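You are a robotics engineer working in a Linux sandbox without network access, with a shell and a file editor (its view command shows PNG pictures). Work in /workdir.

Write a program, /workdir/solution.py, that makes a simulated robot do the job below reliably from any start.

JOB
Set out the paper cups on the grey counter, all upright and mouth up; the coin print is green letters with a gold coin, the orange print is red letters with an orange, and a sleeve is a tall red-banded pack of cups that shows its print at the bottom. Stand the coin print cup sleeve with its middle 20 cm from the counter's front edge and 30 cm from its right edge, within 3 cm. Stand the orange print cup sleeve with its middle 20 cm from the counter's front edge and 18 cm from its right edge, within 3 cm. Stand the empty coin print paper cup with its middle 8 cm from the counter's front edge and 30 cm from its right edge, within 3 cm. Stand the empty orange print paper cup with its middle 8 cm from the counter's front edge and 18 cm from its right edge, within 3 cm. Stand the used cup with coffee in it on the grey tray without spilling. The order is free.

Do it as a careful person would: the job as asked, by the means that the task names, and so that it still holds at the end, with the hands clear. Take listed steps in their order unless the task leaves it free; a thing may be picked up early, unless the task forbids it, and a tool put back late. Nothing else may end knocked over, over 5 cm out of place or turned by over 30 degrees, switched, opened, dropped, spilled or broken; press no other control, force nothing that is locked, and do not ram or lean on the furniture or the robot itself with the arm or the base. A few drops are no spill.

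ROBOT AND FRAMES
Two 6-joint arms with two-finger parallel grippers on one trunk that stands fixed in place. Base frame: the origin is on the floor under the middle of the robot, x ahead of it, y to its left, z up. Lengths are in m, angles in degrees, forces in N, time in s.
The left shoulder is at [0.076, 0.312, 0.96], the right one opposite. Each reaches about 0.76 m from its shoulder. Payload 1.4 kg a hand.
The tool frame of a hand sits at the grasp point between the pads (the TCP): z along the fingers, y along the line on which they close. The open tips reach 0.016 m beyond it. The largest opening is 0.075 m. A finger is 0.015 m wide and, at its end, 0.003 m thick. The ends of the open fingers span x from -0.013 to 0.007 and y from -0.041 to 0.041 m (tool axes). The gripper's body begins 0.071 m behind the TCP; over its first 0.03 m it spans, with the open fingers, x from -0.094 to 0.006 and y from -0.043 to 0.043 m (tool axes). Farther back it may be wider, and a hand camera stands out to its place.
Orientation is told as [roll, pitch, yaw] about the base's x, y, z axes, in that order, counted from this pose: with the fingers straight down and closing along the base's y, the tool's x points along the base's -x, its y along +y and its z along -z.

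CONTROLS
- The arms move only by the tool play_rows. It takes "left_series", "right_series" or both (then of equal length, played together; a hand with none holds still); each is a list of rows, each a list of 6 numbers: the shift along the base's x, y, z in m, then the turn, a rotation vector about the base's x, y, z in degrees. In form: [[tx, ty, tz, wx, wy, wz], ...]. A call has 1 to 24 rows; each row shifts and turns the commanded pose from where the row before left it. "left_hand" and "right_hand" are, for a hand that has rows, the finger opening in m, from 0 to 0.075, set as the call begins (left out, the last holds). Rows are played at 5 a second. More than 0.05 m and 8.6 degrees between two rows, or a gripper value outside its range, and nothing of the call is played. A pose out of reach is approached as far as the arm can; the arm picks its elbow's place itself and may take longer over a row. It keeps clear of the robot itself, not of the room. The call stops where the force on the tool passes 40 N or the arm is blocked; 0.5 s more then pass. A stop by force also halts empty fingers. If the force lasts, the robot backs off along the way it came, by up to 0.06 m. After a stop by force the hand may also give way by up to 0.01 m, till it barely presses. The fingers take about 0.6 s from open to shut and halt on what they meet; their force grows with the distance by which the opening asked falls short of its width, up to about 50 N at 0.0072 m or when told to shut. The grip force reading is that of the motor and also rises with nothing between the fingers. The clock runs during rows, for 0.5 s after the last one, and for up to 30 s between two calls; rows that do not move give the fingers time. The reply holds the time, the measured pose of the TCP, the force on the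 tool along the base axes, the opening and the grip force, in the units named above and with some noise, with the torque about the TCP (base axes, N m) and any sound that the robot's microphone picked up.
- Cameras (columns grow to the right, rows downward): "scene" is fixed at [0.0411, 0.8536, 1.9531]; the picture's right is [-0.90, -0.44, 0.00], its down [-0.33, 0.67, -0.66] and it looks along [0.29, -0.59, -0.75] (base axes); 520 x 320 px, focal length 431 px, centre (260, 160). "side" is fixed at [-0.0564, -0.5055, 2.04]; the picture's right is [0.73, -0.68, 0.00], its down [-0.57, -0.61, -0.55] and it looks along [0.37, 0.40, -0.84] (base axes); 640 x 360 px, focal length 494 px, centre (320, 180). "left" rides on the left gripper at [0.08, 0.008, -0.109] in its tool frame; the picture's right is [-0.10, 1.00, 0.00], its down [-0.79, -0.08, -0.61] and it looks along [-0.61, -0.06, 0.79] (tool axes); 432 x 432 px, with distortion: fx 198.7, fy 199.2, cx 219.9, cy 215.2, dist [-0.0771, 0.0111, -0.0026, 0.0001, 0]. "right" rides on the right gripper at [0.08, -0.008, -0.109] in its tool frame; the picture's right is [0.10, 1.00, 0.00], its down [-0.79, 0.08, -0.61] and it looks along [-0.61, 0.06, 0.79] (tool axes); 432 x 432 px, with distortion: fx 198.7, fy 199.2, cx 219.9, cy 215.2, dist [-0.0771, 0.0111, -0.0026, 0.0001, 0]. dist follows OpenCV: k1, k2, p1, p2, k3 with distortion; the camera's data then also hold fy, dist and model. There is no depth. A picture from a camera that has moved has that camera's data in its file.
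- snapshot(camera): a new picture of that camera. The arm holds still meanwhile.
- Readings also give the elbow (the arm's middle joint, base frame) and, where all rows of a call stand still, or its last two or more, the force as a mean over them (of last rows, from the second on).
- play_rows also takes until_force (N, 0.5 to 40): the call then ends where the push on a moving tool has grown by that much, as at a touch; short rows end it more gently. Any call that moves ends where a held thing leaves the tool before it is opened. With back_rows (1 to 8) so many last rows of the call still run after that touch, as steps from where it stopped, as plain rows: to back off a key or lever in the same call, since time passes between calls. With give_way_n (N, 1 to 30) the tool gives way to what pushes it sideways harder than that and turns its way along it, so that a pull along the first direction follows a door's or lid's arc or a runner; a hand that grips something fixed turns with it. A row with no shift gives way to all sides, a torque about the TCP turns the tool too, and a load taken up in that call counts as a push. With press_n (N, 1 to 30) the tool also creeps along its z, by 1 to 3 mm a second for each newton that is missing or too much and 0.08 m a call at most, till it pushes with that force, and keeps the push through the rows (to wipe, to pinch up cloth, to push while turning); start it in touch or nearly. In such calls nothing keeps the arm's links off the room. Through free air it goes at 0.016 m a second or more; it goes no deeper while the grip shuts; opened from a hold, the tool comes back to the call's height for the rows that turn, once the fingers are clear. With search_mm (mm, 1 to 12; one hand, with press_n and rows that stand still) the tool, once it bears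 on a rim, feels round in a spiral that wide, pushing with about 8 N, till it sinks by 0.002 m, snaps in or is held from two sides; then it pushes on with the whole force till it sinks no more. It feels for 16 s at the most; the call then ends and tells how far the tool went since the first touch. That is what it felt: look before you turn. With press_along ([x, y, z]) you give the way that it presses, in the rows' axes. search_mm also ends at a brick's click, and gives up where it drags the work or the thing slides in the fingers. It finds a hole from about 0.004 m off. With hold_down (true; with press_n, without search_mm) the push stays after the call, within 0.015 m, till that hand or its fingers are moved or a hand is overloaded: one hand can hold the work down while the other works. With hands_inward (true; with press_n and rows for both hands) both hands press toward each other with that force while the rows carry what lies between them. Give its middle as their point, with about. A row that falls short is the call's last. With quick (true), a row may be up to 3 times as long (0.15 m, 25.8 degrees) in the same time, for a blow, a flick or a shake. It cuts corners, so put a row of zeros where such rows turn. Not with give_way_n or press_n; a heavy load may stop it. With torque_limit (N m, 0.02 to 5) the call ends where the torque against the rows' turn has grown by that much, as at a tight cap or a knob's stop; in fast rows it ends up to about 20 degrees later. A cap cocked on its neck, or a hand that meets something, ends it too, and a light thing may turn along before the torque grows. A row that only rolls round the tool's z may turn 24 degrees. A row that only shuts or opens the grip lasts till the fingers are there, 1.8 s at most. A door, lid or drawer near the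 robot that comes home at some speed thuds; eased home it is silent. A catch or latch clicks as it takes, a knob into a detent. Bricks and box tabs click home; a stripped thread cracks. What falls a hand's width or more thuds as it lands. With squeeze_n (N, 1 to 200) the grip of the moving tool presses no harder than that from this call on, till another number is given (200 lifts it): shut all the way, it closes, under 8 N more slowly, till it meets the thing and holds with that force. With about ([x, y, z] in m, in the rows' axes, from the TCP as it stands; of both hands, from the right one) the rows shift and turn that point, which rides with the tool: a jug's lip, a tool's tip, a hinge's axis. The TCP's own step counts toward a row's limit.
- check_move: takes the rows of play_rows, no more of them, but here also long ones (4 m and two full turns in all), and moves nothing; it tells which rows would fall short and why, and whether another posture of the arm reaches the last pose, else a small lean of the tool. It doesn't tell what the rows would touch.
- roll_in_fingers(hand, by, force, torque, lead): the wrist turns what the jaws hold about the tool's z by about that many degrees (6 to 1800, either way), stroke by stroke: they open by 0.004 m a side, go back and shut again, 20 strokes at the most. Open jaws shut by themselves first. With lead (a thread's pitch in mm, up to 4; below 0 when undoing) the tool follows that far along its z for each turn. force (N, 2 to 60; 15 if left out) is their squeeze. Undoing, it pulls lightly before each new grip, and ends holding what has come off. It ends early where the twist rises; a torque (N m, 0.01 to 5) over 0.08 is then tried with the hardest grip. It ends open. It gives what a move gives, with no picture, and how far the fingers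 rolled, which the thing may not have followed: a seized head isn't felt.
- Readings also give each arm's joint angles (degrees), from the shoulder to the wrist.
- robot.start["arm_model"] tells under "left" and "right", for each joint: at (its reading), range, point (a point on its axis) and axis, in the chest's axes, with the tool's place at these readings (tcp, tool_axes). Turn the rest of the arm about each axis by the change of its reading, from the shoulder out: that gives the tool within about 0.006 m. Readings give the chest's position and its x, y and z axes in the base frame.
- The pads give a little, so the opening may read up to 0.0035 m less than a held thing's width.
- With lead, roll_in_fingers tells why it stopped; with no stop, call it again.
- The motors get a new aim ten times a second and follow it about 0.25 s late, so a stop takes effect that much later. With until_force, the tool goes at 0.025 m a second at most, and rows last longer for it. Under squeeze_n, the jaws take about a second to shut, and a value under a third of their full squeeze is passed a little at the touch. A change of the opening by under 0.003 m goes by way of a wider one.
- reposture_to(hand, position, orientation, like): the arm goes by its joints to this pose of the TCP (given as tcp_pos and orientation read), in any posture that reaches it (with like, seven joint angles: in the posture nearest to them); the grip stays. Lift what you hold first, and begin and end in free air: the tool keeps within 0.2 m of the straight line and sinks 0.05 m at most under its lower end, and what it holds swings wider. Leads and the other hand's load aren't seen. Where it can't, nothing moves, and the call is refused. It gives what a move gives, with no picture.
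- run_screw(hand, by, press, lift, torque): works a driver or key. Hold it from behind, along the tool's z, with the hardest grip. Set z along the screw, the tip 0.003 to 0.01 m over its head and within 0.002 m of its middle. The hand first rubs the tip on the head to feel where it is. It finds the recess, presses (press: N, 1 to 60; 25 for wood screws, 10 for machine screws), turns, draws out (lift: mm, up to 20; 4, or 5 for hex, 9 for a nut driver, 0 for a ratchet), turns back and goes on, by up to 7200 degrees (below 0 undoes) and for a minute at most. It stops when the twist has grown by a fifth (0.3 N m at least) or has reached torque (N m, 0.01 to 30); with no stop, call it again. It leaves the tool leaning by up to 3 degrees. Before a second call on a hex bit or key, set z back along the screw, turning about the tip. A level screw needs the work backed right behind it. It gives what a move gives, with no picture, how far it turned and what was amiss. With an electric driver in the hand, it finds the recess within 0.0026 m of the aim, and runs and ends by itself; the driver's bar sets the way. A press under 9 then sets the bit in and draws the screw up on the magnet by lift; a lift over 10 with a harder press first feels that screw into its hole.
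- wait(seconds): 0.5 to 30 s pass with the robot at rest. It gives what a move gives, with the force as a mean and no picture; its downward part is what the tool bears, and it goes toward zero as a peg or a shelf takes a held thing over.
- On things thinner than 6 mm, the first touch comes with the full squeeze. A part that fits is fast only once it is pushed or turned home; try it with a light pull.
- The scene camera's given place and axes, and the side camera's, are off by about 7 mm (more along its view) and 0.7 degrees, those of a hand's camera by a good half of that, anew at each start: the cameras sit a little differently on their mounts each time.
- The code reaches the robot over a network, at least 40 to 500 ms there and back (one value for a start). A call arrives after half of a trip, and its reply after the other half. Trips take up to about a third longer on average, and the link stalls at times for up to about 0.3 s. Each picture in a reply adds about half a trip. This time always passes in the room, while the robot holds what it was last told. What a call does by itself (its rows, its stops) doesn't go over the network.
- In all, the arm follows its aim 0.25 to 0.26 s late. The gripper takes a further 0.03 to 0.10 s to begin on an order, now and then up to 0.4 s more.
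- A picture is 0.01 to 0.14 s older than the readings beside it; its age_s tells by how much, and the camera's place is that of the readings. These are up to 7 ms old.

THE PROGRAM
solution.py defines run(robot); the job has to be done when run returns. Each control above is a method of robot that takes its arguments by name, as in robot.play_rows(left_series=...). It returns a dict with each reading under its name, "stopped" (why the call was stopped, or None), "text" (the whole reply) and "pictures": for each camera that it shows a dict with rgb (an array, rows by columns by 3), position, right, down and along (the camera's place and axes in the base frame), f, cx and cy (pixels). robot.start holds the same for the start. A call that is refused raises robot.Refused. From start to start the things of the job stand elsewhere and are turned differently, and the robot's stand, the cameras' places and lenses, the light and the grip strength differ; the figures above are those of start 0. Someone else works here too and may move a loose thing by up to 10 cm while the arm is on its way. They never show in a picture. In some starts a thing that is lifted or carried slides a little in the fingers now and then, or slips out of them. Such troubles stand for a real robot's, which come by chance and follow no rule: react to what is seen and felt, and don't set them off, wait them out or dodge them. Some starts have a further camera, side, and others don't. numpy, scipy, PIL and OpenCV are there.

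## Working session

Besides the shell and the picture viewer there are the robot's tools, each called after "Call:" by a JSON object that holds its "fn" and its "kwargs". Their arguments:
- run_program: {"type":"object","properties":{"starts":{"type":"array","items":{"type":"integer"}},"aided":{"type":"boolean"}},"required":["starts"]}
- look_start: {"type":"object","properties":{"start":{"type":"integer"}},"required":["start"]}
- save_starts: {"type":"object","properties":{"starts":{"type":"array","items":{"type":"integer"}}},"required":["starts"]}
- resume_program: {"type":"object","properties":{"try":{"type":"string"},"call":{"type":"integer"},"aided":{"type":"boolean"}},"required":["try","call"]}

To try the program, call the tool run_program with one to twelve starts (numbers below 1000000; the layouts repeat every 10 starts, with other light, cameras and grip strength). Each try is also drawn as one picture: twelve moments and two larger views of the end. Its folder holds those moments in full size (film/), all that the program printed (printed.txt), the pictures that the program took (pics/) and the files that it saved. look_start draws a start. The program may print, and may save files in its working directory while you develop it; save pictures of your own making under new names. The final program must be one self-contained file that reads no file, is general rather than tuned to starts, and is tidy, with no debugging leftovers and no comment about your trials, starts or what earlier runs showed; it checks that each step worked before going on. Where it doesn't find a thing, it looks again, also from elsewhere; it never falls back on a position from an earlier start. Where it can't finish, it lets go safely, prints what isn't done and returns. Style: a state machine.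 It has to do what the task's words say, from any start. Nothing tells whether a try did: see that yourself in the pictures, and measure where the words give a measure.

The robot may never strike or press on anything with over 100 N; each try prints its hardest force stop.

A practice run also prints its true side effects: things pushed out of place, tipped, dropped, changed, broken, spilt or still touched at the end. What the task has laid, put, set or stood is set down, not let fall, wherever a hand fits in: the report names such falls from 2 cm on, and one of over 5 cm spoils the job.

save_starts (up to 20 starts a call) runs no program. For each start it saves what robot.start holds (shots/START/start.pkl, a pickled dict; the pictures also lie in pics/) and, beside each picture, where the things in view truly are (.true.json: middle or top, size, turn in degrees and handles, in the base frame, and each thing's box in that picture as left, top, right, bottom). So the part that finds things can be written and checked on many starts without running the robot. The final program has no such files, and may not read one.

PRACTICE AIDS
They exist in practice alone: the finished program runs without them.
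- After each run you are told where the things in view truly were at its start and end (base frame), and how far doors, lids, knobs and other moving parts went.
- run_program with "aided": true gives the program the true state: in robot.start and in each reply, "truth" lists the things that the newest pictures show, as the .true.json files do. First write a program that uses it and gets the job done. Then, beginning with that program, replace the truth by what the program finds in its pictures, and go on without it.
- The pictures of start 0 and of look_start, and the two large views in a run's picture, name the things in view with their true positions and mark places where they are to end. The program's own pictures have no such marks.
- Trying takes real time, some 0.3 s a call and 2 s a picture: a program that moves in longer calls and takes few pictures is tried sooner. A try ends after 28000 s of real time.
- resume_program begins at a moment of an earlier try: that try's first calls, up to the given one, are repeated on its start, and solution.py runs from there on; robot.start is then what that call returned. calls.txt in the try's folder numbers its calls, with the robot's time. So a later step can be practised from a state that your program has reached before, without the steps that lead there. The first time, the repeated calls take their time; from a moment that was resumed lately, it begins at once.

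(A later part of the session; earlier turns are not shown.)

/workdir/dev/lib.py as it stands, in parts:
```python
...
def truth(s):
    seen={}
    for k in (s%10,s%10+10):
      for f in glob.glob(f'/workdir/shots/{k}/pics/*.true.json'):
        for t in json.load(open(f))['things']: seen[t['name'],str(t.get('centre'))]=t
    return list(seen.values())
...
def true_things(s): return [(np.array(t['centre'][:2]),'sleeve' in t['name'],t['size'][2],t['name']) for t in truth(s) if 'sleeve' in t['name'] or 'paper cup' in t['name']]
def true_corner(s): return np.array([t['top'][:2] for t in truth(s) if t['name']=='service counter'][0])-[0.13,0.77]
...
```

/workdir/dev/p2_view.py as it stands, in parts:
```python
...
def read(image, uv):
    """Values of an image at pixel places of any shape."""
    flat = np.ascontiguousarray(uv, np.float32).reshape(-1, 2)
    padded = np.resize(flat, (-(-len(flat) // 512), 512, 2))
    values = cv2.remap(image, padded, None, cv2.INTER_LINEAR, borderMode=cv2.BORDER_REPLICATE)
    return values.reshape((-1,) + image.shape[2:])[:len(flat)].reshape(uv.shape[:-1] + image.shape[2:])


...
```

```bash
cd /workdir/dev && cat p0_head.py p1_kin.py p2_view.py
```

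```text
"""Sets out two cup sleeves and two paper cups on a counter and stands the used cup on the tray."""
import itertools
from dataclasses import dataclass, field

import cv2
import numpy as np
from scipy.spatial.transform import Rotation

COUNTER_Z = 0.9
UP = np.array([0.0, 0.0, 1.0])


def turn(vector):
    """Rotation matrix of a rotation vector in radians."""
    return Rotation.from_rotvec(vector).as_matrix()


def turn_of(matrix):
    """Rotation vector, in radians, of a rotation matrix."""
    return Rotation.from_matrix(matrix).as_rotvec()


def unit(v):
    return v / (np.linalg.norm(v, axis=-1, keepdims=True) + 1e-12)


def ramp(x, low, high):
    """0 at low, 1 at high, straight in between."""
    return np.clip((x - low) / (high - low), 0.0, 1.0)


# ---------------------------------------------------------------- arm geometry

UPPER_ARM, FOREARM, FOREARM_BEND, WRIST_LINK = 0.264, 0.2522, np.radians(13.76), 0.074
SHOULDER_OFFSET = 0.02
WRIST_TO_TCP = np.array([0.044, 0.0, 0.1663])
JOINT_LIMITS = np.radians([[-140, 140], [-85, 115], [26, 172], [-85, 85], [-85, 85], [-115, 115]])
LEVEL_TOOL = np.array([[0.0, 0.0, 1.0], [0.0, 1.0, 0.0], [-1.0, 0.0, 0.0]])
DOWN_TOOL = np.diag([-1.0, 1.0, -1.0])
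HAND_BALLS = np.array([[-0.044, 0, -0.12, 0.05], [-0.044, -0.02, -0.06, 0.06], [-0.044, 0.02, -0.06, 0.06],
                       [-0.01, -0.04, -0.01, 0.03], [-0.01, 0.04, -0.01, 0.03], [0.03, 0, -0.12, 0.02],
                       [0.058, 0, -0.12, 0.015], [0.082, 0, -0.122, 0.022]])


def about(axis, angle):
    """Rotation matrices about base axis 0, 1 or 2, for any array of angles."""
    i, j = (axis + 1) % 3, (axis + 2) % 3
    m = np.zeros(np.shape(angle) + (3, 3))
    m[..., axis, axis] = 1
    m[..., i, i] = m[..., j, j] = np.cos(angle)
    m[..., j, i] = np.sin(angle)
    m[..., i, j] = -m[..., j, i]
    return m


def pointing(heading, dip):
    """Tool axes with the fingers aimed at this heading, this far below level, closing sideways."""
    return about(2, heading) @ about(1, dip) @ LEVEL_TOOL


def arm_points(shoulder, q):
    """Shoulder, elbow, forearm's end and wrist centre of an arm at joint angles q."""
    upper = q[..., 1]
    fore = upper + q[..., 2] - FOREARM_BEND
    link = upper + q[..., 2] + q[..., 3]
    angles = np.stack([np.full_like(upper, np.pi / 2), upper, fore, link], -1)
    lengths = np.array([SHOULDER_OFFSET, UPPER_ARM, FOREARM, WRIST_LINK])
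    out, up = np.cumsum(lengths * np.sin(angles), -1), np.cumsum(lengths * np.cos(angles), -1)
    return shoulder + np.stack([out * np.cos(q[..., :1]), out * np.sin(q[..., :1]), up], -1)


def forward(shoulder, q):
    """TCP and tool axes at joint angles q."""
    dip = q[..., 1] + q[..., 2] + q[..., 3] - np.pi / 2
    axes = about(2, q[..., 0]) @ about(1, dip) @ about(2, q[..., 4]) @ LEVEL_TOOL @ about(2, q[..., 5])
    return arm_points(shoulder, q)[..., 3, :] + axes @ WRIST_TO_TCP, axes


def inverse(shoulder, tcp, axes):
    """Joint angles for a tool pose; a pose too far away gives a stretched arm."""
    wrist = tcp - axes @ WRIST_TO_TCP - shoulder
    swing = np.arctan2(wrist[..., 1], wrist[..., 0])
    local = about(2, -swing) @ axes
    dip = np.arctan2(-local[..., 2, 2], local[..., 0, 2])
    across = np.sin(dip)[..., None] * local[..., 0, :] + np.cos(dip)[..., None] * local[..., 2, :]
    out = np.hypot(wrist[..., 0], wrist[..., 1]) - SHOULDER_OFFSET - WRIST_LINK * np.cos(dip)
    up = wrist[..., 2] + WRIST_LINK * np.sin(dip)
    bend = np.arccos(np.clip((out ** 2 + up ** 2 - UPPER_ARM ** 2 - FOREARM ** 2) / (2 * UPPER_ARM * FOREARM), -1, 1))
    lean = np.arctan2(out, up) - np.arctan2(FOREARM * np.sin(bend), UPPER_ARM + FOREARM * np.cos(bend))
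    elbow = bend + FOREARM_BEND
    return np.stack([swing, lean, elbow, dip - lean - elbow + np.pi / 2, np.arcsin(np.clip(local[..., 1, 2], -1, 1)),
                     np.arctan2(across[..., 1], -across[..., 0])], -1)


def joint_room(q):
    """Angle left to the nearest joint limit; below zero where the pose is out of reach."""
    return np.minimum(q - JOINT_LIMITS[:, 0], JOINT_LIMITS[:, 1] - q).min(-1)


def robot_balls(shoulder, q, tcp, axes):
    """Centres and radii of balls that enclose an arm and its hand."""
    joints = arm_points(shoulder, q)
    links = np.vstack([np.linspace(joints[0], joints[1], 7), np.linspace(joints[1], joints[2], 7), joints[3]])
    return np.vstack([links, tcp + HAND_BALLS[:, :3] @ axes.T]), np.concatenate([[0.05] * 13, [0.07] * 2, HAND_BALLS[:, 3]])


def read_pose(reply, side):
    axes = Rotation.from_euler("xyz", reply[side + "_orientation"], degrees=True).as_matrix() @ DOWN_TOOL
    return np.array(reply[side + "_tcp_pos"], float), axes


# ---------------------------------------------------------------- things and their outlines

FOOT_RADIUS, TAPER, RIM_RADIUS, RIM_BEAD = 0.0256, 0.112, 0.0365, 0.0015
CUP_HEIGHT, SLEEVE_HEIGHT = 0.079, 0.206
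BAND_RADIUS, BAND_SPAN = 0.0372, (0.585, 0.835)   # the span is in shares of the sleeve's height
ANY_EDGE, DARK_INSIDE, BRIGHT_INSIDE, RED_INSIDE = range(4)
FINGER_EDGES = (   # start, end, number of points and outward direction, in the tool frame
    ((0.006, 0.0378, 0.016), (-0.003, 0.0380, 0.016), 4, (0, -1, 0)),
    ((-0.008, 0.0377, 0.013), (-0.034, 0.0389, -0.0155), 12, (0, -1, 0)),
    ((0.007, 0.0397, 0.013), (0.007, 0.0432, -0.007), 12, (0, 1, 0)),
)


def wall_radius(height):
    return FOOT_RADIUS + TAPER * height


def level_direction(angle):
    return np.stack([np.cos(angle), np.sin(angle), np.zeros_like(angle)], -1)


def stretch(start, end, count, outward, sort=ANY_EDGE):
    """A straight piece of outline: points, tangents, outward directions and the sort of edge."""
    return (np.linspace(start, end, count), np.tile(unit(np.subtract(end, start)), (count, 1)),
            np.tile(outward, (count, 1)), np.full(count, sort))


def join(pieces):
    return [np.concatenate(part) for part in zip(*pieces)]


def outline(eye, foot, height):
    """What an eye sees of the outline of an upright cup or sleeve, and of a sleeve's band."""
    to_eye = eye - foot
    distance, facing = max(np.hypot(*to_eye[:2]), 0.045), np.arctan2(to_eye[1], to_eye[0])
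    pieces = []

    def flanks(low, high, radius, taper, count, sort=ANY_EDGE):
        half = np.arccos(np.clip((radius + taper * to_eye[2]) / distance, -1, 1))
        for out in level_direction(facing + np.array([-half, half])):
            ends = [foot + z * UP + (radius + taper * z) * out for z in (low, high)]
            pieces.append(stretch(*ends, count, out, sort))
        return half

    def arc(z, radius, angles, outward, sort=ANY_EDGE):
        out = level_direction(facing + angles)
        pieces.append((foot + z * UP + radius * out, np.cross(UP, out), np.tile(outward, (len(out), 1)),
                       np.full(len(out), sort)))

    half = flanks(0.006, 0.068, FOOT_RADIUS, TAPER, 14)
    arc(0, FOOT_RADIUS, np.linspace(-0.85, 0.85, 14) * half, -UP)
    half = np.arccos(RIM_RADIUS / distance)
    if height > 2 * CUP_HEIGHT:
        low, high = np.multiply(BAND_SPAN, height)
        flanks(CUP_HEIGHT + 0.006, low - 0.004, RIM_RADIUS - 0.0003, 0, 7)
        flanks(low + 0.003, high - 0.003, BAND_RADIUS, 0, 10, RED_INSIDE)
        flanks(high + 0.004, height - 0.004, RIM_RADIUS - 0.0003, 0, 5)
        arc(low, BAND_RADIUS, np.linspace(-0.8, 0.8, 8) * half, -UP, RED_INSIDE)
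        arc(high, BAND_RADIUS, np.linspace(-0.8, 0.8, 8) * half, UP, RED_INSIDE)
    span = np.linspace(-1, 1, 20)
    out = level_direction(facing + (np.pi + span * 1.1 * (np.pi - half) if to_eye[2] > height else span * half))
    bead = foot + (height - RIM_BEAD) * UP + (RIM_RADIUS - RIM_BEAD) * out
    outward = unit(np.cross(np.cross(UP, out), bead - eye))
    outward *= np.sign((outward * (bead - foot - (height - 0.01) * UP)).sum(-1, keepdims=True))
    pieces.append((bead + RIM_BEAD * outward, np.cross(UP, out), outward, np.full(len(out), ANY_EDGE)))
    return join(pieces)


def finger_outline():
    """Edges of the open fingers near their tips, in the tool frame."""
    pieces = []
    for sign in (-1, 1):
        mirror = np.array([1, sign, 1])
        for start, end, count, outward in FINGER_EDGES:
            pieces.append(stretch(start * mirror, end * mirror, count, outward * mirror, DARK_INSIDE))
    return join(pieces)


def crosses(eye, points, foot, height, radius):
    """Whether the line of sight to each point runs through an upright cylinder: (anywhere, before the point)."""
    ray, to_axis = points - eye, foot[:2] - eye[:2]
    length = (ray[..., :2] ** 2).sum(-1) + 1e-9
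    nearest = ray[..., :2] @ to_axis / length
    inside = radius ** 2 - to_axis @ to_axis + nearest ** 2 * length
    half = np.sqrt(np.maximum(inside, 0) / length)
    enter, leave = (eye[2] - foot[2] + (nearest + s * half) * ray[..., 2] for s in (-1, 1))
    hit = (inside > 0) & (nearest > 0) & (np.minimum(enter, leave) < height + 0.002) & (np.maximum(enter, leave) > 0)
    return hit, hit & (nearest < 1)


# ---------------------------------------------------------------- pictures

def read(image, uv):
    """Values of an image at pixel places of any shape."""
    flat = np.ascontiguousarray(uv, np.float32).reshape(-1, 2)
    padded = np.resize(flat, (-(-len(flat) // 512), 512, 2))
    values = cv2.remap(image, padded, None, cv2.INTER_LINEAR, borderMode=cv2.BORDER_REPLICATE)
    return values.reshape((-1,) + image.shape[2:])[:len(flat)].reshape(uv.shape[:-1] + image.shape[2:])


class View:
    """One picture with its lens, its pose and the colour maps that the searches read."""

    def __init__(self, name, picture):
        self.name = name
        self.rgb = cv2.GaussianBlur(np.asarray(picture["rgb"], np.float32), (0, 0), 0.7)
        self.size = np.array(self.rgb.shape[1::-1])
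        self.focal = np.array([picture["f"], picture.get("fy", picture["f"])], float)
        self.centre = np.array([picture["cx"], picture["cy"]], float)
        self.dist = np.array(picture.get("dist", np.zeros(5)), float)
        axes = np.array([picture["right"], picture["down"], picture["along"]], float).T
        self.given = np.array(picture["position"], float), Rotation.from_matrix(axes).as_matrix()
        self.eye, self.axes = self.given
        self.pivot = self.eye           # the point about which errors of the pose turn
        self.stray = np.zeros(6)        # shift and turn that belong to this picture alone
        self.joints = self.tool = None  # for a hand's camera: joint readings and true tool pose
        self.support = {}               # per outline: the share in sight and the trust in its edges
        self.blocked = np.zeros(self.rgb.shape[:2], np.float32)
        light = self.rgb.mean(2)
        channels = np.dstack([light, 0.7 * (self.rgb[..., 2] - self.rgb[..., 0]), 0.4 * (self.rgb[..., 0] - self.rgb[..., 1])])
        level = 8 * (cv2.GaussianBlur(light, (0, 0), 4)[..., None] + 8)
        self.slope = [cv2.Sobel(channels, -1, 1, 0) / level, cv2.Sobel(channels, -1, 0, 1) / level]

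    def project(self, points):
        local = (points - self.eye) @ self.axes
        depth = np.maximum(local[..., 2], 0.01)
        x, y = np.clip(local[..., 0] / depth, -5, 5), np.clip(local[..., 1] / depth, -5, 5)
        k1, k2, p1, p2, k3 = self.dist
        r = x * x + y * y
        gain = 1 + r * (k1 + r * (k2 + r * k3))
        uv = np.stack([x * gain + 2 * p1 * x * y + p2 * (r + 2 * x * x),
                       y * gain + p1 * (r + 2 * y * y) + 2 * p2 * x * y], -1)
        return np.where(local[..., 2:] > 0.01, uv * self.focal + self.centre, -1000.0)

    def shows(self, uv):
        """Whether these places lie in the picture and are not covered by the robot."""
        return np.all((uv >= 3) & (uv <= self.size - 4), -1) & (read(self.blocked, uv) < 0.5)

    def block(self, centres, radii):
        """Marks what these balls cover."""
        local = (centres - self.eye) @ self.axes
        for uv, (x, y, z), radius in zip(self.project(centres), local, radii):
            if z > 0.03 and np.hypot(x, y) < 2 * z:
                cv2.circle(self.blocked, tuple(uv.round().astype(int).tolist()), int(self.focal[0] * radius / z) + 2, 1.0, -1)

    def block_own_hand(self):
        """Marks the dark shape that reaches in from the picture's lower edge."""
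        light = self.rgb.max(2)
        dark = (light < 0.55 * np.percentile(light[:self.size[1] // 2], 75)).astype(np.uint8)
        dark[:int(0.4 * self.size[1])] = 0
        dark[int(0.75 * self.size[1]):, int(0.3 * self.size[0]):int(0.7 * self.size[0])] = 1
        labels = cv2.connectedComponents(dark)[1]
        hand = (labels == labels[-1, self.size[0] // 2]).astype(np.float32)
        self.blocked = np.maximum(self.blocked, cv2.dilate(hand, np.ones((7, 7))))

    def counter_colour(self):
        """The colour of the brightest plain grey in front of the robot, which is the counter's."""
        spots = np.stack(np.meshgrid(np.arange(0.35, 0.8, 0.01), np.arange(-0.4, 0.5, 0.01), [COUNTER_Z]), -1)
        uv = self.project(spots.reshape(-1, 3))
        colours = read(self.rgb, uv[self.shows(uv)])
        if len(colours) < 50:
            colours = self.rgb.reshape(-1, 3)[::37]
        light = colours.mean(1)
        return np.median(colours[light >= np.percentile(light, 65)], 0)

    def read_colours(self, counter):
        """Maps of what each pixel looks like, judged against the counter's colour."""
        colour = (self.rgb + 3) / (counter + 3)
        red, green, blue = np.moveaxis(np.log(colour), -1, 0)
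        self.light = colour.mean(2).astype(np.float32)
        self.cool = cv2.GaussianBlur(blue - red, (0, 0), 0.8).astype(np.float32)
        lit = ramp(colour.max(2), 0.4, 0.55)
        paper = ramp(self.cool, 0.045, 0.07) * ramp(self.cool, 0.35, 0.25)
        ink = ramp(np.maximum(red, green) - np.minimum(green, blue), 0.06, 0.12)
        cup = cv2.morphologyEx((np.maximum(paper, ink) * lit).astype(np.float32), cv2.MORPH_CLOSE, np.ones((3, 3)))
        self.cup = (2 * cup - 1) * lit.astype(np.float32)
        self.band = (2 * ramp(red - green, 0.5, 0.8) - 1).astype(np.float32)
        self.inks = np.dstack([ramp(green - red, 0.08, 0.2) * ramp(green - blue, 0.0, 0.1) * lit,
                               ramp(red - green, 0.12, 0.3) * lit]).astype(np.float32)

    def normals(self, points, tangents, outward):
        """Pixel places of outline points and the outward normals of the outline there."""
        uv = self.project(points)
        normal = unit(self.project(points + 1e-4 * tangents) - uv)[..., ::-1] * (1, -1)
        side = ((self.project(points + 1e-4 * outward) - uv) * normal).sum(-1, keepdims=True)
        return uv, np.where(side < 0, -normal, normal)

    def edge_strength(self, uv, normal, sort):
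        """Contrast across the normals at these places, and the part of it that a clean edge would have."""
        du, dv = (read(slope, uv) for slope in self.slope)
        across = du * normal[..., :1] + dv * normal[..., 1:]
        along = np.linalg.norm(du * normal[..., 1:] - dv * normal[..., :1], axis=-1)
        strength = np.choose(sort, [np.linalg.norm(across, axis=-1), across[..., 0], -across[..., 0], -across[..., 2]])
        clean = np.maximum(strength - along, 0) ** 2
        return strength, clean / (clean + 0.012 ** 2)

    def find_edges(self, uv, normal, sort, spread):
        """Offset along each normal to the edge within about `spread` pixels, and the trust in it."""
        reach = np.ceil(2.5 * spread) + 1
        steps = np.arange(-reach, reach + 0.1, 0.5)
        strength, clean = self.edge_strength(uv[:, None] + steps[:, None] * normal[:, None], normal[:, None], sort[:, None])
        before, here, after = strength[:, :-2], strength[:, 1:-1], strength[:, 2:]
        peak = (here > before) & (here >= after)
        offset = steps[1:-1] + peak * 0.25 * (before - after) / np.minimum(before - 2 * here + after, -1e-9)
        weight = peak * clean[:, 1:-1] * np.exp(-0.5 * (offset / spread) ** 2)
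        total = weight.sum(1)
        return (weight * offset).sum(1) / (total + 1e-9), total / (total + 0.15)

    def pull(self, points, normal):
        """Pixels by which each point's image moves along its normal per metre along x, y and z."""
        moved = self.project(points[:, None] + 1e-4 * np.eye(3)) - self.project(points)[:, None]
        return (moved * normal[:, None]).sum(-1) / 1e-4


def calibrate_mount(view, tool):
    """Shift of a hand's camera, in the tool frame, that puts the open fingers where the picture shows them."""
    tcp, axes = tool
    points, tangents, outward, sort = finger_outline()
    points, tangents, outward = tcp + points @ axes.T, tangents @ axes.T, outward @ axes.T
    _, normal = view.normals(points, tangents, outward)
    steps = np.arange(-0.012, 0.0121, 0.001)
    shifts = np.array(list(itertools.product(steps, steps, steps[::3]))) @ view.axes.T
    uv = view.project(points - shifts[:, None])
    light = np.log(view.rgb.mean(2) + 8)
    contrast = np.tanh(3 * (read(light, uv + 2 * normal) - read(light, uv - 2 * normal))).mean(1)
    shift = shifts[np.argmax(contrast - 3 * np.linalg.norm(shifts, axis=1))]
    for spread in (2, 2, 1.5, 1, 1):
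        offset, trust = view.find_edges(view.project(points - shift), normal, sort, spread)
        slope = -view.pull(points - shift, normal)
        weighed = slope.T * trust
        shift = shift + np.linalg.solve(weighed @ slope + np.eye(3) / 0.004 ** 2, weighed @ offset - shift / 0.004 ** 2)
    return axes.T @ shift, trust.mean()
```

```bash
cd /workdir/dev && cat p3_world.py lib.py base.py kin.py dry.py
```

```text
# ---------------------------------------------------------------- the world as the pictures show it

SIDES = ("left", "right")
TRAY_HALF, TRAY_RIM, TRAY_FLOOR = np.array([0.215, 0.16]), 0.022, 0.004
WORK_AREA = ((0.24, 0.90), (-0.55, 0.62))
HAND_STRAY = np.array([0.0015] * 3 + [np.radians(0.4)] * 3)
FIXED_STRAY = np.array([0.0007] * 3 + [np.radians(0.03)] * 3)
COARSE, FINE = (4, 3, 2.5, 2, 1.5, 1.5, 1, 1), (2, 1.5, 1.5, 1, 1)


def grid(xs, ys, step):
    return np.stack(np.meshgrid(np.arange(xs[0], xs[1] + 1e-6, step), np.arange(ys[0], ys[1] + 1e-6, step)), -1).reshape(-1, 2)


def patch(middle, radius, step):
    return middle + grid((-radius, radius), (-radius, radius), step)


def at_height(xy, z):
    return np.concatenate([xy, np.broadcast_to(z, np.shape(xy)[:-1])[..., None]], -1)


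def flat_turn(angle):
    return about(2, angle)[..., :2, :2]


class Belief:
    """Named groups of numbers with a joint covariance; a fit moves `value`, `accept` makes it the new prior."""

    def __init__(self):
        self.index = {}
        self.mean = self.value = np.zeros(0)
        self.cov = self.fitted = np.zeros((0, 0))

    def __getitem__(self, key):
        return self.value[self.index[key]]

    def reset(self, key, value, spread):
        if key not in self.index:
            self.index[key] = slice(len(self.mean), len(self.mean) + len(value))
            self.mean, self.value = np.append(self.mean, value), np.append(self.value, value)
            self.cov = np.pad(self.cov, (0, len(value)))
        own = self.index[key]
        self.mean[own] = self.value[own] = value
        self.cov[own], self.cov[:, own] = 0, 0
        self.cov[own, own] = spread if np.ndim(spread) == 2 else np.diag(np.square(spread))
        self.fitted = self.cov.copy()

    def loosen(self, key, spread):
        self.cov[self.index[key], self.index[key]] += np.diag(np.square(spread))

    def accept(self):
        self.mean, self.cov = self.value.copy(), self.fitted.copy()


@dataclass(eq=False)
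class Thing:
    """A cup or a sleeve; its place and height are kept in the belief."""
    sleeve: bool
    role: str = ""
    floor: float = COUNTER_Z
    held: bool = False
    inks: np.ndarray = field(default_factory=lambda: np.zeros(2))   # green and red print seen
    coffee: float = 0.0


class World:
    """Cups, sleeves, counter and tray, together with the errors of the arms' readings and of the cameras."""

    def __init__(self, start):
        self.belief = Belief()
        self.things = []
        self.tray = None
        self.colour = {}
        self.shoulder, self.given_mount, self.mount = {}, {}, {}
        self.random = np.random.default_rng(0)
        for side in SIDES:
            joints = start["arm_model"][side]["point"]
            self.shoulder[side] = np.add(start["chest position"], [joints[0][0], joints[0][1], joints[1][2]])
            tcp, axes = read_pose(start, side)
            view = View(side, start["pictures"][side])
            self.given_mount[side] = axes.T @ (view.eye - tcp), axes.T @ view.axes
            self.belief.reset(side, np.zeros(9), self.arm_prior(side))
        self.fixed = [name for name in start["pictures"] if name not in SIDES]
        for name in self.fixed:
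            self.belief.reset(name, np.zeros(6), [0.007] * 3 + [np.radians(0.6)] * 3)

    # --- arms: offsets of the six joints and a shift of the shoulder

    def arm_prior(self, side):
        """Joint offsets of a few degrees that leave the TCP nearly right when the fingers point down."""
        self.belief.reset(side, np.zeros(9), np.ones(9))
        cov = np.diag(np.square([*np.radians([1.5, 2, 2, 3.5, 3, 3]), 0.02, 0.02, 0.02]))
        slope = self.arm_slope(side, np.radians([0, 25, 95, 60, 0, 0]))[:3]
        return cov - cov @ slope.T @ np.linalg.inv(slope @ cov @ slope.T + 0.007 ** 2 * np.eye(3)) @ slope @ cov

    def true_pose(self, side, joints):
        """Where the tool truly is at these joint readings."""
        errors = self.belief[side]
        return forward(self.shoulder[side] + errors[6:], joints + errors[:6])

    def joints_for(self, side, tcp, axes):
        """The joint readings at which the tool truly has this pose."""
        errors = self.belief[side]
        return inverse(self.shoulder[side] + errors[6:], tcp, axes) - errors[:6]

    def arm_slope(self, side, joints):
        """How the tool's shift and turn depend on the arm's errors."""
        tcp, axes = self.true_pose(side, joints + 1e-5 * np.eye(7, 6, -1))
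        change = np.hstack([tcp[1:] - tcp[0], turn_of(axes[1:] @ axes[0].T)]).T / 1e-5
        return np.hstack([change, np.eye(6, 3)])

    # --- pictures

    def view(self, name, picture, joints):
        """Prepares a picture; joints holds the readings of both arms."""
        view = View(name, picture)
        if name in SIDES:
            offset, lens = self.given_mount[name]
            axes = view.axes @ lens.T
            tcp = view.eye - axes @ offset
            view.joints = inverse(self.shoulder[name], tcp, axes)
            if name not in self.mount:
                self.mount[name] = offset + calibrate_mount(view, (tcp, axes))[0], lens
            view.block_own_hand()
        self.place(view)
        for side in SIDES:
            if side != name:
                view.block(*robot_balls(self.shoulder[side], joints[side], *self.true_pose(side, joints[side])))
        if name not in self.colour:
            self.colour[name] = view.counter_colour()
        view.read_colours(self.colour[name])
        return view

    def place(self, view):
        """Puts a view at its believed pose; returns how that pose depends on the belief."""
        if view.joints is None:
            errors = self.belief[view.name] + view.stray
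            view.eye = view.pivot = view.given[0] + errors[:3]
            view.axes = turn(errors[3:]) @ view.given[1]
            return np.eye(6)
        tcp, axes = self.true_pose(view.name, view.joints)
        view.tool = tcp, axes = tcp + view.stray[:3], turn(view.stray[3:]) @ axes
        offset, lens = self.mount[view.name]
        view.eye, view.axes, view.pivot = tcp + axes @ offset, axes @ lens, tcp
        return self.arm_slope(view.name, view.joints)

    def xy(self, thing):
        return self.belief[thing][:2].copy()

    def foot(self, thing):
        return at_height(self.xy(thing), thing.floor)

    def height(self, thing):
        return self.belief[thing][2]

    def standing(self):
        return [thing for thing in self.things if not thing.held]

    def put(self, thing, xy, spread):
        """Forgets where a thing was and takes it to stand near xy."""
        known = thing in self.belief.index
        height = self.height(thing) if known else SLEEVE_HEIGHT if thing.sleeve else CUP_HEIGHT
        self.belief.reset(thing, [*xy, height], [spread, spread, (0.001 if known else 0.004) if thing.sleeve else 0.0002])
        thing.floor = COUNTER_Z + TRAY_FLOOR * (self.tray is not None and self.tray_room(xy) > 0)

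    def in_sight(self, view, points, but=None):
        seen = view.shows(view.project(points))
        for other in self.standing():
            if other is not but:
                seen &= ~crosses(view.eye, points, self.foot(other), self.height(other), BAND_RADIUS + 0.002)[1]
        return seen

    # --- counter and tray

    def on_counter(self, place):
        """Base x and y of a place given by its distances from the counter's front and right edges."""
        counter = self.belief["counter"]
        return counter[:2] + np.asarray(place) @ flat_turn(counter[2]).T

    def from_edges(self, xy):
        counter = self.belief["counter"]
        return (xy - counter[:2]) @ flat_turn(counter[2])

    def tray_room(self, xy):
        """Distance inward from the tray's outer edge; below zero outside it."""
        over = np.abs((xy - self.tray[:2]) @ flat_turn(self.tray[2])) - TRAY_HALF
        return -np.linalg.norm(np.maximum(over, 0), axis=-1) - np.minimum(over.max(-1), 0)

    # --- fitting outlines to edges

    def outlines(self, view):
        """For each thing and the counter: its outline and how the points move with its numbers."""
        for thing in self.standing():
            pieces = outline(view.eye, self.foot(thing), self.height(thing))
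            motion = np.tile(np.eye(3), (len(pieces[0]), 1, 1))
            motion[:, 2, 2] = (pieces[0][:, 2] - thing.floor) / self.height(thing)
            yield thing, pieces, motion
        if "counter" in self.belief.index:
            spots = at_height(self.on_counter([[0, 0.01], [0, 0.42], [0.01, 0], [0.42, 0]]), COUNTER_Z)
            pieces = join([stretch(*spots[:2], 40, (-1, 0, 0), BRIGHT_INSIDE), stretch(*spots[2:], 40, (0, -1, 0), BRIGHT_INSIDE)])
            motion = np.tile(np.eye(3), (80, 1, 1))
            motion[:, :, 2] = np.cross(UP, pieces[0] - at_height(self.belief["counter"][:2], COUNTER_Z))
            yield "counter", pieces, motion

    def fit(self, views, spreads=FINE):
        """Moves the belief until the outlines lie on the edges in these views."""
        belief, count = self.belief, len(self.belief.mean)
        prior = np.linalg.inv(belief.cov)
        for spread in spreads:
            info, drive = np.pad(prior, (0, 6 * len(views))), np.pad(prior @ (belief.mean - belief.value), (0, 6 * len(views)))
            for k, view in enumerate(views):
                own = slice(count + 6 * k, count + 6 * k + 6)
                stiffness = (FIXED_STRAY if view.joints is None else HAND_STRAY) ** -2
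                info[own, own] += np.diag(stiffness)
                drive[own] -= stiffness * view.stray
                pose_slope = self.place(view)
                view.support = {}
                for key, (points, tangents, outward, sort), motion in self.outlines(view):
                    seen = self.in_sight(view, points, key)
                    if seen.sum() < 8:
                        continue
                    points = points[seen]
                    uv, normal = view.normals(points, tangents[seen], outward[seen])
                    offset, trust = view.find_edges(uv, normal, sort[seen], spread)
                    view.support[key] = seen.mean(), trust.mean()
                    pull = view.pull(points, normal)
                    slope = np.zeros((len(points), len(drive)))
                    slope[:, own] = -np.hstack([pull, np.cross(points - view.pivot, pull)])
                    slope[:, belief.index[view.name]] = slope[:, own] @ pose_slope
                    slope[:, belief.index[key]] = np.einsum("ni,nij->nj", pull, motion[seen])
                    weighed = slope.T * trust / (1.5 * spread) ** 2
                    info += weighed @ slope
                    drive += weighed @ offset
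            cov = np.linalg.inv(info)
            step = cov @ drive
            belief.value, belief.fitted = belief.value + step[:count], cov[:count, :count]
            for view, change in zip(views, step[count:].reshape(-1, 6)):
                view.stray = view.stray + change
        for view in views:
            self.place(view)

    # --- searching by colour

    @staticmethod
    def probes(eye, feet, sleeve):
        """Points on and beside things at these places: (points, weight, whether they test the band's red)."""
        ahead = unit((feet - eye) * (1, 1, 0))[:, None]
        aside = np.cross(UP, ahead)

        def spots(offsets):
            offsets = np.array(list(offsets))
            return feet[:, None] + offsets[:, :1] * ahead + offsets[:, 1:2] * aside + offsets[:, 2:] * UP

        def hoops(heights, radius, angles):
            return spots((-radius(z) * np.cos(a), radius(z) * np.sin(a), z) for z in heights for a in np.radians(angles))

        def beside(heights, radius):
            return spots((0, s * radius(z), z) for z in heights for s in (-1, 1))

        front = (-90, -40, 0, 40, 90)
        groups = [(hoops((0.006, 0.024, 0.042, 0.06), lambda z: 0.88 * wall_radius(z), front), 0.5 if sleeve else 0.7, False),
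                  (beside((0.015, 0.04, 0.065), lambda z: 1.3 * wall_radius(z)), -0.15, False)]
        if sleeve:
            groups += [(hoops((0.128, 0.146, 0.164), lambda z: 0.88 * BAND_RADIUS, front), 0.5, True),
                       (beside((0.135, 0.155), lambda z: 1.3 * BAND_RADIUS), -0.15, True)]
        else:
            groups.append((hoops((0.074,), lambda z: 0.85 * RIM_RADIUS, range(0, 360, 45)), 0.3, False))
        return groups

    def cover(self, view, but=None):
        """Distance to the known things at each pixel; zero where their own paper or band explains the colour."""
        depth = np.full(view.blocked.shape, 9.0, np.float32)
        hoop = level_direction(np.linspace(0, 2 * np.pi, 16, endpoint=False))
        parts = []
        for thing in self.standing():
            if thing is not but:
                foot, top = self.foot(thing), self.height(thing)
                parts.append((0.0, foot, (0, FOOT_RADIUS), (CUP_HEIGHT, RIM_RADIUS)))
                if thing.sleeve:
                    parts.append((np.hypot(*(foot - view.eye)[:2]), foot, (CUP_HEIGHT, BAND_RADIUS), (top, BAND_RADIUS)))
                    parts.append((0.0, foot, *((share * top, BAND_RADIUS) for share in BAND_SPAN)))
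        for distance, foot, *ends in sorted(parts, key=lambda part: -part[0]):
            uv = view.project(np.vstack([foot + z * UP + (radius + 0.002) * hoop for z, radius in ends]))
            if uv.min() > -999:
                cv2.fillConvexPoly(depth, cv2.convexHull(np.clip(uv, -2000, 2000).round().astype(np.int32)), float(distance))
        return depth

    def likeness(self, view, places, thing):
        """How much this view shows such a thing at each place (1 fully, below 0 not), and the share of it in sight."""
        feet, depth = at_height(places, thing.floor), self.cover(view, thing)
        distance = np.linalg.norm(places - view.eye[:2], axis=1)[:, None]
        score = share = 0
        for points, weight, band in self.probes(view.eye, feet, thing.sleeve):
            uv = view.project(points)
            free = view.shows(uv) & (read(depth, uv) > distance)
            value = read(view.band if band else view.cup, uv)
            score = score + weight * ((value if weight > 0 else np.maximum(value, 0)) * free).mean(1)
            share = share + max(weight, 0) * free.mean(1)
        return score, share

    def search(self, views, thing, places):
        """The place among these, refined, that looks most like the thing, and its score."""
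        for step in (0.002, None):
            score = sum(self.likeness(view, places, thing)[0] for view in views)
            for other in self.standing():
                if other is not thing:
                    score[np.linalg.norm(places - self.xy(other), axis=1) < 0.062] = -9
            best = places[np.argmax(score)]
            places = patch(best, 0.01, step) if step else None
        return best, score.max()

    def align(self, view):
        """Coarse search, within the doubt about a view's pose, for the pose that puts the things on their colours."""
        groups = [group for thing in self.standing() for group in self.probes(view.eye, self.foot(thing)[None], thing.sleeve)]
        slope, own = self.place(view), self.belief.index[view.name]
        doubt = 1.5 * slope @ self.belief.cov[own, own] @ slope.T + np.diag(2 * (HAND_STRAY if view.name in SIDES else FIXED_STRAY) ** 2)
        cov, stiffness = doubt, np.linalg.inv(doubt)
        for blur, count in ((5, 1500), (4, 500), (3, 300), (2, 300), (1.5, 300)):
            maps = [cv2.GaussianBlur(np.maximum(image, 0), (0, 0), blur) for image in (view.cup, view.band)]
            tries = self.random.multivariate_normal(np.zeros(6), cov, count)
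            total = view.stray + tries
            score = -0.01 * np.einsum("ni,ij,nj->n", total, stiffness, total)
            for points, weight, band in groups:
                moved = (points - view.pivot - tries[:, None, :3]) @ turn(tries[:, 3:]) + view.pivot
                uv = view.project(moved)
                score += weight * (1 + band) * ((read(maps[band], uv) - 0.3) * view.shows(uv)).mean(1)
            best = tries[np.argsort(-score)[:20]]
            view.stray = view.stray + best.mean(0)
            cov = 1.5 * np.cov(best.T) + 0.003 * doubt
            self.place(view)

import sys,glob,json,pickle,os,time
from PIL import Image, ImageDraw
for _f in sorted(glob.glob('/workdir/dev/p[0-4]_*.py')): exec(compile(open(_f).read(),_f,'exec'))
np.set_printoptions(precision=4, suppress=True, linewidth=170)
def start(s): return pickle.load(open(f'/workdir/shots/{s}/start.pkl','rb'))
def truth(s):
    seen={}
    for k in (s%10,s%10+10):
      for f in glob.glob(f'/workdir/shots/{k}/pics/*.true.json'):
        for t in json.load(open(f))['things']: seen[t['name'],str(t.get('centre'))]=t
    return list(seen.values())
def big(v,k=2,g=0.7): return cv2.resize((255*(v.rgb/255)**g).astype('uint8'),None,fx=k,fy=k,interpolation=cv2.INTER_CUBIC)
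def dots(im,uv,k,cols=None):
    for i,u in enumerate(uv):
        if abs(u).max()<3000: cv2.circle(im,tuple(np.round(((u+.5)*k-.5)*8).astype(int)),8,(0,255,255) if cols is None or cols[i]>0.5 else (255,0,255),-1,cv2.LINE_AA,3)
    return im
def joints_of(w,d): return {h:inverse(w.shoulder[h],*read_pose(d,h)) for h in SIDES}
def true_things(s): return [(np.array(t['centre'][:2]),'sleeve' in t['name'],t['size'][2],t['name']) for t in truth(s) if 'sleeve' in t['name'] or 'paper cup' in t['name']]
def true_corner(s): return np.array([t['top'][:2] for t in truth(s) if t['name']=='service counter'][0])-[0.13,0.77]
def overlay(w,v,k=2):
    im=big(v,k)
    b=cv2.resize(v.blocked,None,fx=k,fy=k)>0.5; im[b]=im[b]//2+np.uint8([0,0,50])
    for key,(p,t,o,so),m in w.outlines(v):
        seen=w.in_sight(v,p,key)
        if seen.sum():
            uv,n=v.normals(p[seen],t[seen],o[seen]); off,tr=v.find_edges(uv,n,so[seen],1); dots(im,uv,k,tr)
    return im
import numpy as np, cv2, pickle, time
from scipy.spatial.transform import Rotation as Rot
np.set_printoptions(precision=4, suppress=True, linewidth=160)
DOWN = np.diag([-1.0, 1.0, -1.0])

def rpy_to_R(o):
    return Rot.from_euler('xyz', o, degrees=True).as_matrix() @ DOWN

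def aim(yaw, dip, roll=0.0):
    """fingers pointing to heading yaw, dip degrees below level; camera underneath"""
    return (Rot.from_euler('z', yaw, degrees=True) * Rot.from_euler('y', dip - 90, degrees=True)).as_matrix() @ DOWN @ Rot.from_euler('z', roll, degrees=True).as_matrix()

class Bot:
    def __init__(s, robot):
        s.r = robot; s.last = robot.start
        s.cmd = {h: s.pose(h) for h in ('left', 'right')}
        s.log = []
    def pose(s, h):
        return np.array(s.last[h + '_tcp_pos']), rpy_to_R(s.last[h + '_orientation'])
    def move(s, h, p=None, R=None, step=0.03, turn=6, grip=None, hold=0, **kw):
        p0, R0 = s.cmd[h]
        p = p0 if p is None else np.array(p, float); R = R0 if R is None else R
        w = Rot.from_matrix(R @ R0.T).as_rotvec(degrees=True)
        n = max(1, int(np.ceil(max(np.linalg.norm(p - p0) / step, np.linalg.norm(w) / turn))))
        rows = [list((p - p0) / n) + list(w / n)] * n + [[0.] * 6] * hold
        while rows:
            a = {h + '_series': [[float(x) for x in r] for r in rows[:24]]}
            if grip is not None: a[h + '_hand'] = grip
            rows = rows[24:]
            s.last = s.r.play_rows(**a, **kw)
            if s.last['stopped']:
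                print('STOP', s.last['stopped']); s.cmd[h] = s.pose(h); break
        else:
            s.cmd[h] = (p, R)
        q, Q = s.pose(h)
        print(h, 't=%.1f' % s.last['time_s'], 'cmd', p, 'err mm', (q - p) * 1000, 'deg', Rot.from_matrix(Q @ R.T).as_rotvec(degrees=True).round(1), 'w', s.last[h + '_gripper_width'], s.last[h + '_grasp_force'], 'F', s.last[h + '_wrist_force'], list(s.last.get('pictures', {})))
        return s.last
    def settle(s, h, p, R, n=2, **kw):
        s.move(h, p, R, **kw)
        for i in range(n):
            q, Q = s.pose(h); c, C = s.cmd[h]
            s.move(h, c + (p - q), R @ Q.T @ C)
    def snap(s, cam, tag=''):
        r = s.r.snapshot(camera=cam)
        s.log.append((tag, cam, r, {k: v for k, v in s.last.items() if k != 'pictures'}))
        return r
    def save(s):
        pickle.dump(s.log, open('log.pkl', 'wb'))

SH = {'left': np.array([0.06, 0.3, 0.96]), 'right': np.array([0.06, -0.3, 0.96])}
L1, L2, BETA, L3 = 0.264, np.hypot(0.245, 0.06), np.degrees(np.arctan2(0.06, 0.245)), 0.074
TOOL = np.array([0.044, 0, 0.1663])
LIM = np.array([[-140, 140], [-88, 118], [14, 175], [-88, 88], [-88, 88], [-118, 118]], float)
def ik(h, p, R):
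    w = np.asarray(p) - R @ TOOL - SH[h]
    psi = np.arctan2(w[1], w[0]); c, s = np.cos(psi), np.sin(psi)
    T = np.array([[c, s, 0], [-s, c, 0], [0, 0, 1]]) @ R
    phi = np.arctan2(-T[2, 2], T[0, 2]); yaw = np.arcsin(np.clip(T[1, 2], -1, 1))
    up = np.array([np.sin(phi), 0, np.cos(phi)])
    roll = np.arctan2(up @ T[:, 1], -up @ T[:, 0])
    a = np.hypot(w[0], w[1]) - 0.02 - L3 * np.cos(phi); b = w[2] + L3 * np.sin(phi)
    D = np.hypot(a, b); cg = (D * D - L1 * L1 - L2 * L2) / (2 * L1 * L2)
    if abs(cg) > 1: return None
    g = np.arccos(cg)
    q2 = np.degrees(np.arctan2(a, b) - np.arctan2(L2 * np.sin(g), L1 + L2 * np.cos(g)))
    q3 = np.degrees(g) + BETA
    return np.array([np.degrees(psi), q2, q3, np.degrees(phi) - q2 - q3 + 90, np.degrees(yaw), np.degrees(roll)])
def fk(h, q):
    Rz = Rot.from_euler('z', q[0], degrees=True).as_matrix()
    a2 = np.radians(q[1]); a3 = np.radians(q[1] + q[2] - BETA); phi = q[1] + q[2] - 90 + q[3]
    w = np.array([0.02 + L1 * np.sin(a2) + L2 * np.sin(a3) + L3 * np.cos(np.radians(phi)), 0, L1 * np.cos(a2) + L2 * np.cos(a3) - L3 * np.sin(np.radians(phi))])
    R = Rz @ Rot.from_euler('YZ', [phi, q[4]], degrees=True).as_matrix() @ aim(0, 0, q[5])
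    return SH[h] + Rz @ w + R @ TOOL, R
def okq(q, m=1): return q is not None and np.all(q > LIM[:, 0] + m) and np.all(q < LIM[:, 1] - m)

def jmove(s, h, p, R, step=0.035, turn=6, **kw):
    p0, R0 = s.cmd[h]
    q0, q1 = ik(h, p0, R0), ik(h, p, R)
    assert okq(q1, 0), (p, q1)
    n = 1
    while True:
        P = [(p0, R0)] + [fk(h, q0 + (q1 - q0) * k / n) for k in range(1, n + 1)]
        rows = [list(b[0] - a[0]) + list(Rot.from_matrix(b[1] @ a[1].T).as_rotvec(degrees=True)) for a, b in zip(P, P[1:])]
        A = np.array(rows)
        if np.linalg.norm(A[:, :3], axis=1).max() < step and np.linalg.norm(A[:, 3:], axis=1).max() < turn: break
        n += 1
    while rows:
        s.last = s.r.play_rows(**{h + '_series': [[float(x) for x in r] for r in rows[:24]]}, **kw)
        rows = rows[24:]
        if s.last['stopped'] or 'reach' in s.last['text']: print('STOP', s.last['stopped'], [l for l in s.last['text'].split('\n') if 'reach' in l]); s.cmd[h] = s.pose(h); return
    s.cmd[h] = (np.array(p), R)
    q, Q = s.pose(h)
    print(h, 'J t=%.1f' % s.last['time_s'], 'cmd', np.array(p), 'err mm', ((q - p) * 1000).round(1), 'deg', Rot.from_matrix(Q @ R.T).as_rotvec(degrees=True).round(1), 'F', s.last[h + '_wrist_force'])
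Bot.jmove = jmove
import sys,pickle,numpy as np,runpy,os,json,glob
from scipy.spatial.transform import Rotation as Rot
DOWN=np.diag([-1.,1,-1])
class Fake:
    class Refused(Exception): pass
    def __init__(s,st):
        s.start=pickle.load(open(f'/workdir/shots/{st}/start.pkl','rb')); s.st=dict(s.start)
        seen={}
        for f in glob.glob(f'/workdir/shots/{st}/pics/*.true.json'):
            for t in json.load(open(f))['things']: seen[t['name'],str(t.get('centre'))]=t
        s.start['truth']=s.st['truth']=list(seen.values())
    def play_rows(s,**k):
        for h in('left','right'):
            p=np.array(s.st[h+'_tcp_pos']);R=Rot.from_euler('xyz',s.st[h+'_orientation'],degrees=True)
            for r in k.get(h+'_series',[]):
                p=p+r[:3];R=Rot.from_rotvec(r[3:],degrees=True)*R
            s.st[h+'_tcp_pos']=list(p);s.st[h+'_orientation']=list(R.as_euler('xyz',degrees=True))
        return dict(s.st)
    def snapshot(s,camera): return dict(s.st)
    def wait(s,seconds): return dict(s.st)
os.chdir('/tmp')
runpy.run_path('/workdir/solution.py')['run'](Fake(int(sys.argv[1])))
```

View /workdir/start0/pics/000_scene.png

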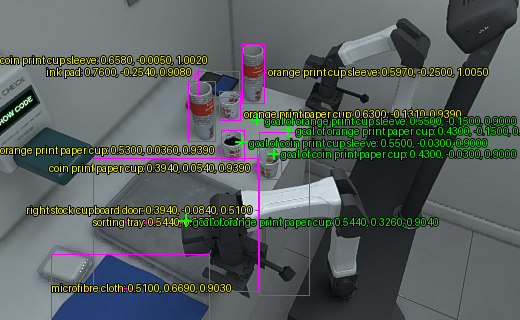

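View /workdir/start0/pics/000_side.png

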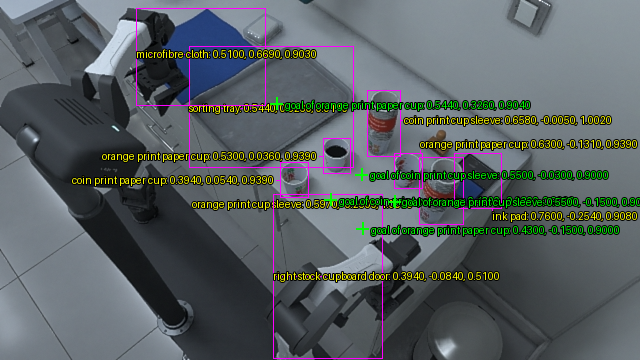

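```bash
cd /workdir && cat dev/e2.py dev/mont.py && python3 -c "
exec(open('/workdir/dev/lib.py').read())
for s in range(10):
    if s==4: continue
    c=true_corner(s)
    print(s,'corner',c, [ (n.replace(' print','').replace(' paper','').replace('empty ','')[:14],tuple(p.round(3).tolist())) for p,sl,h,n in sorted(true_things(s),key=lambda t:t[3])], [ (t['centre'][:2],t.get('turn')) for t in truth(s) if 'tray' in t['name']])
"; ls runs/007_start5; ls runs/007_start5/film
```

```text
def run(robot):
    b = Bot(robot)
    T = [t for t in robot.start['truth'] if 'cup sleeve' in t['name'] or 'paper cup' in t['name']]
    mid = np.mean([t['centre'][:2] for t in T], 0)
    rng = np.random.default_rng(1)
    park = {h: fk(h, [sg * 5, -45, 105, 70, 0, 0]) for h, sg in (('left', 1), ('right', -1))}
    print(park)
    for h in park:
        p, R = b.cmd[h]
        if p[2] < 1: b.move(h, p + [-0.03, 0, 0.1])
        b.jmove(h, *park[h])
    b.snap('scene'); b.snap('side')
    for h in ('right', 'left'):
        P = []
        while len(P) < 12:
            p = np.array([rng.uniform(0.28, 0.6), mid[1] + rng.uniform(-0.3, 0.3), rng.uniform(1.08, 1.2)])
            to = mid + [0.05, 0] - p[:2]; yaw = np.degrees(np.arctan2(to[1], to[0])) + rng.uniform(-12, 12)
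            R = aim(yaw, rng.uniform(22, 60)); q = ik(h, p, R)
            if not okq(q, 5) or abs(q[4]) > 45 or abs(yaw) > 65: continue
            if min(np.linalg.norm(p[:2] - t['centre'][:2]) for t in T if 'sleeve' in t['name']) < 0.17: continue
            if (p[1] if h == 'right' else -p[1]) > 0.12: continue
            P.append((p, R))
        for p, R in P:
            b.jmove(h, p, R, step=0.045, turn=8); b.snap(h)
        b.jmove(h, *park[h])
    b.save()
import sys,glob
from PIL import Image, ImageDraw
# mont.py cols size files...
cols=int(sys.argv[1]); S=int(sys.argv[2]); fs=sys.argv[3:]
rows=(len(fs)+cols-1)//cols
ims=[Image.open(f).convert('RGB') for f in fs]
H=max(int(S*i.height/i.width) for i in ims)
im=Image.new('RGB',(cols*S,rows*H))
for i,(f,a) in enumerate(zip(fs,ims)):
    a=a.resize((S,int(S*a.height/a.width)),Image.LANCZOS)
    ImageDraw.Draw(a).text((3,3),f.split('/')[-1],fill=(255,255,0))
    im.paste(a,((i%cols)*S,(i//cols)*H))
im.save('/tmp/m.png')
calls.txt
film
film.png
log.pkl
pics
printed.txt
solution.py
00_0s.png
01_5s.png
02_5s.png
03_10s.png
04_15s.png
05_22s.png
06_28s.png
07_34s.png
08_40s.png
09_45s.png
10_51s.png
11_51s.pngTraceback (most recent call last):
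  File "<string>", line 6, in <module>
    print(s,'corner',c, [ (n.replace(' print','').replace(' paper','').replace('empty ','')[:14],tuple(p.round(3).tolist())) for p,sl,h,n in sorted(true_things(s),key=lambda t:t[3])], [ (t['centre'][:2],t.get('turn')) for t in truth(s) if 'tray' in t['name']])
                                                                                                                                                                                           ~^^^^^^^^^^
KeyError: 'centre'
```

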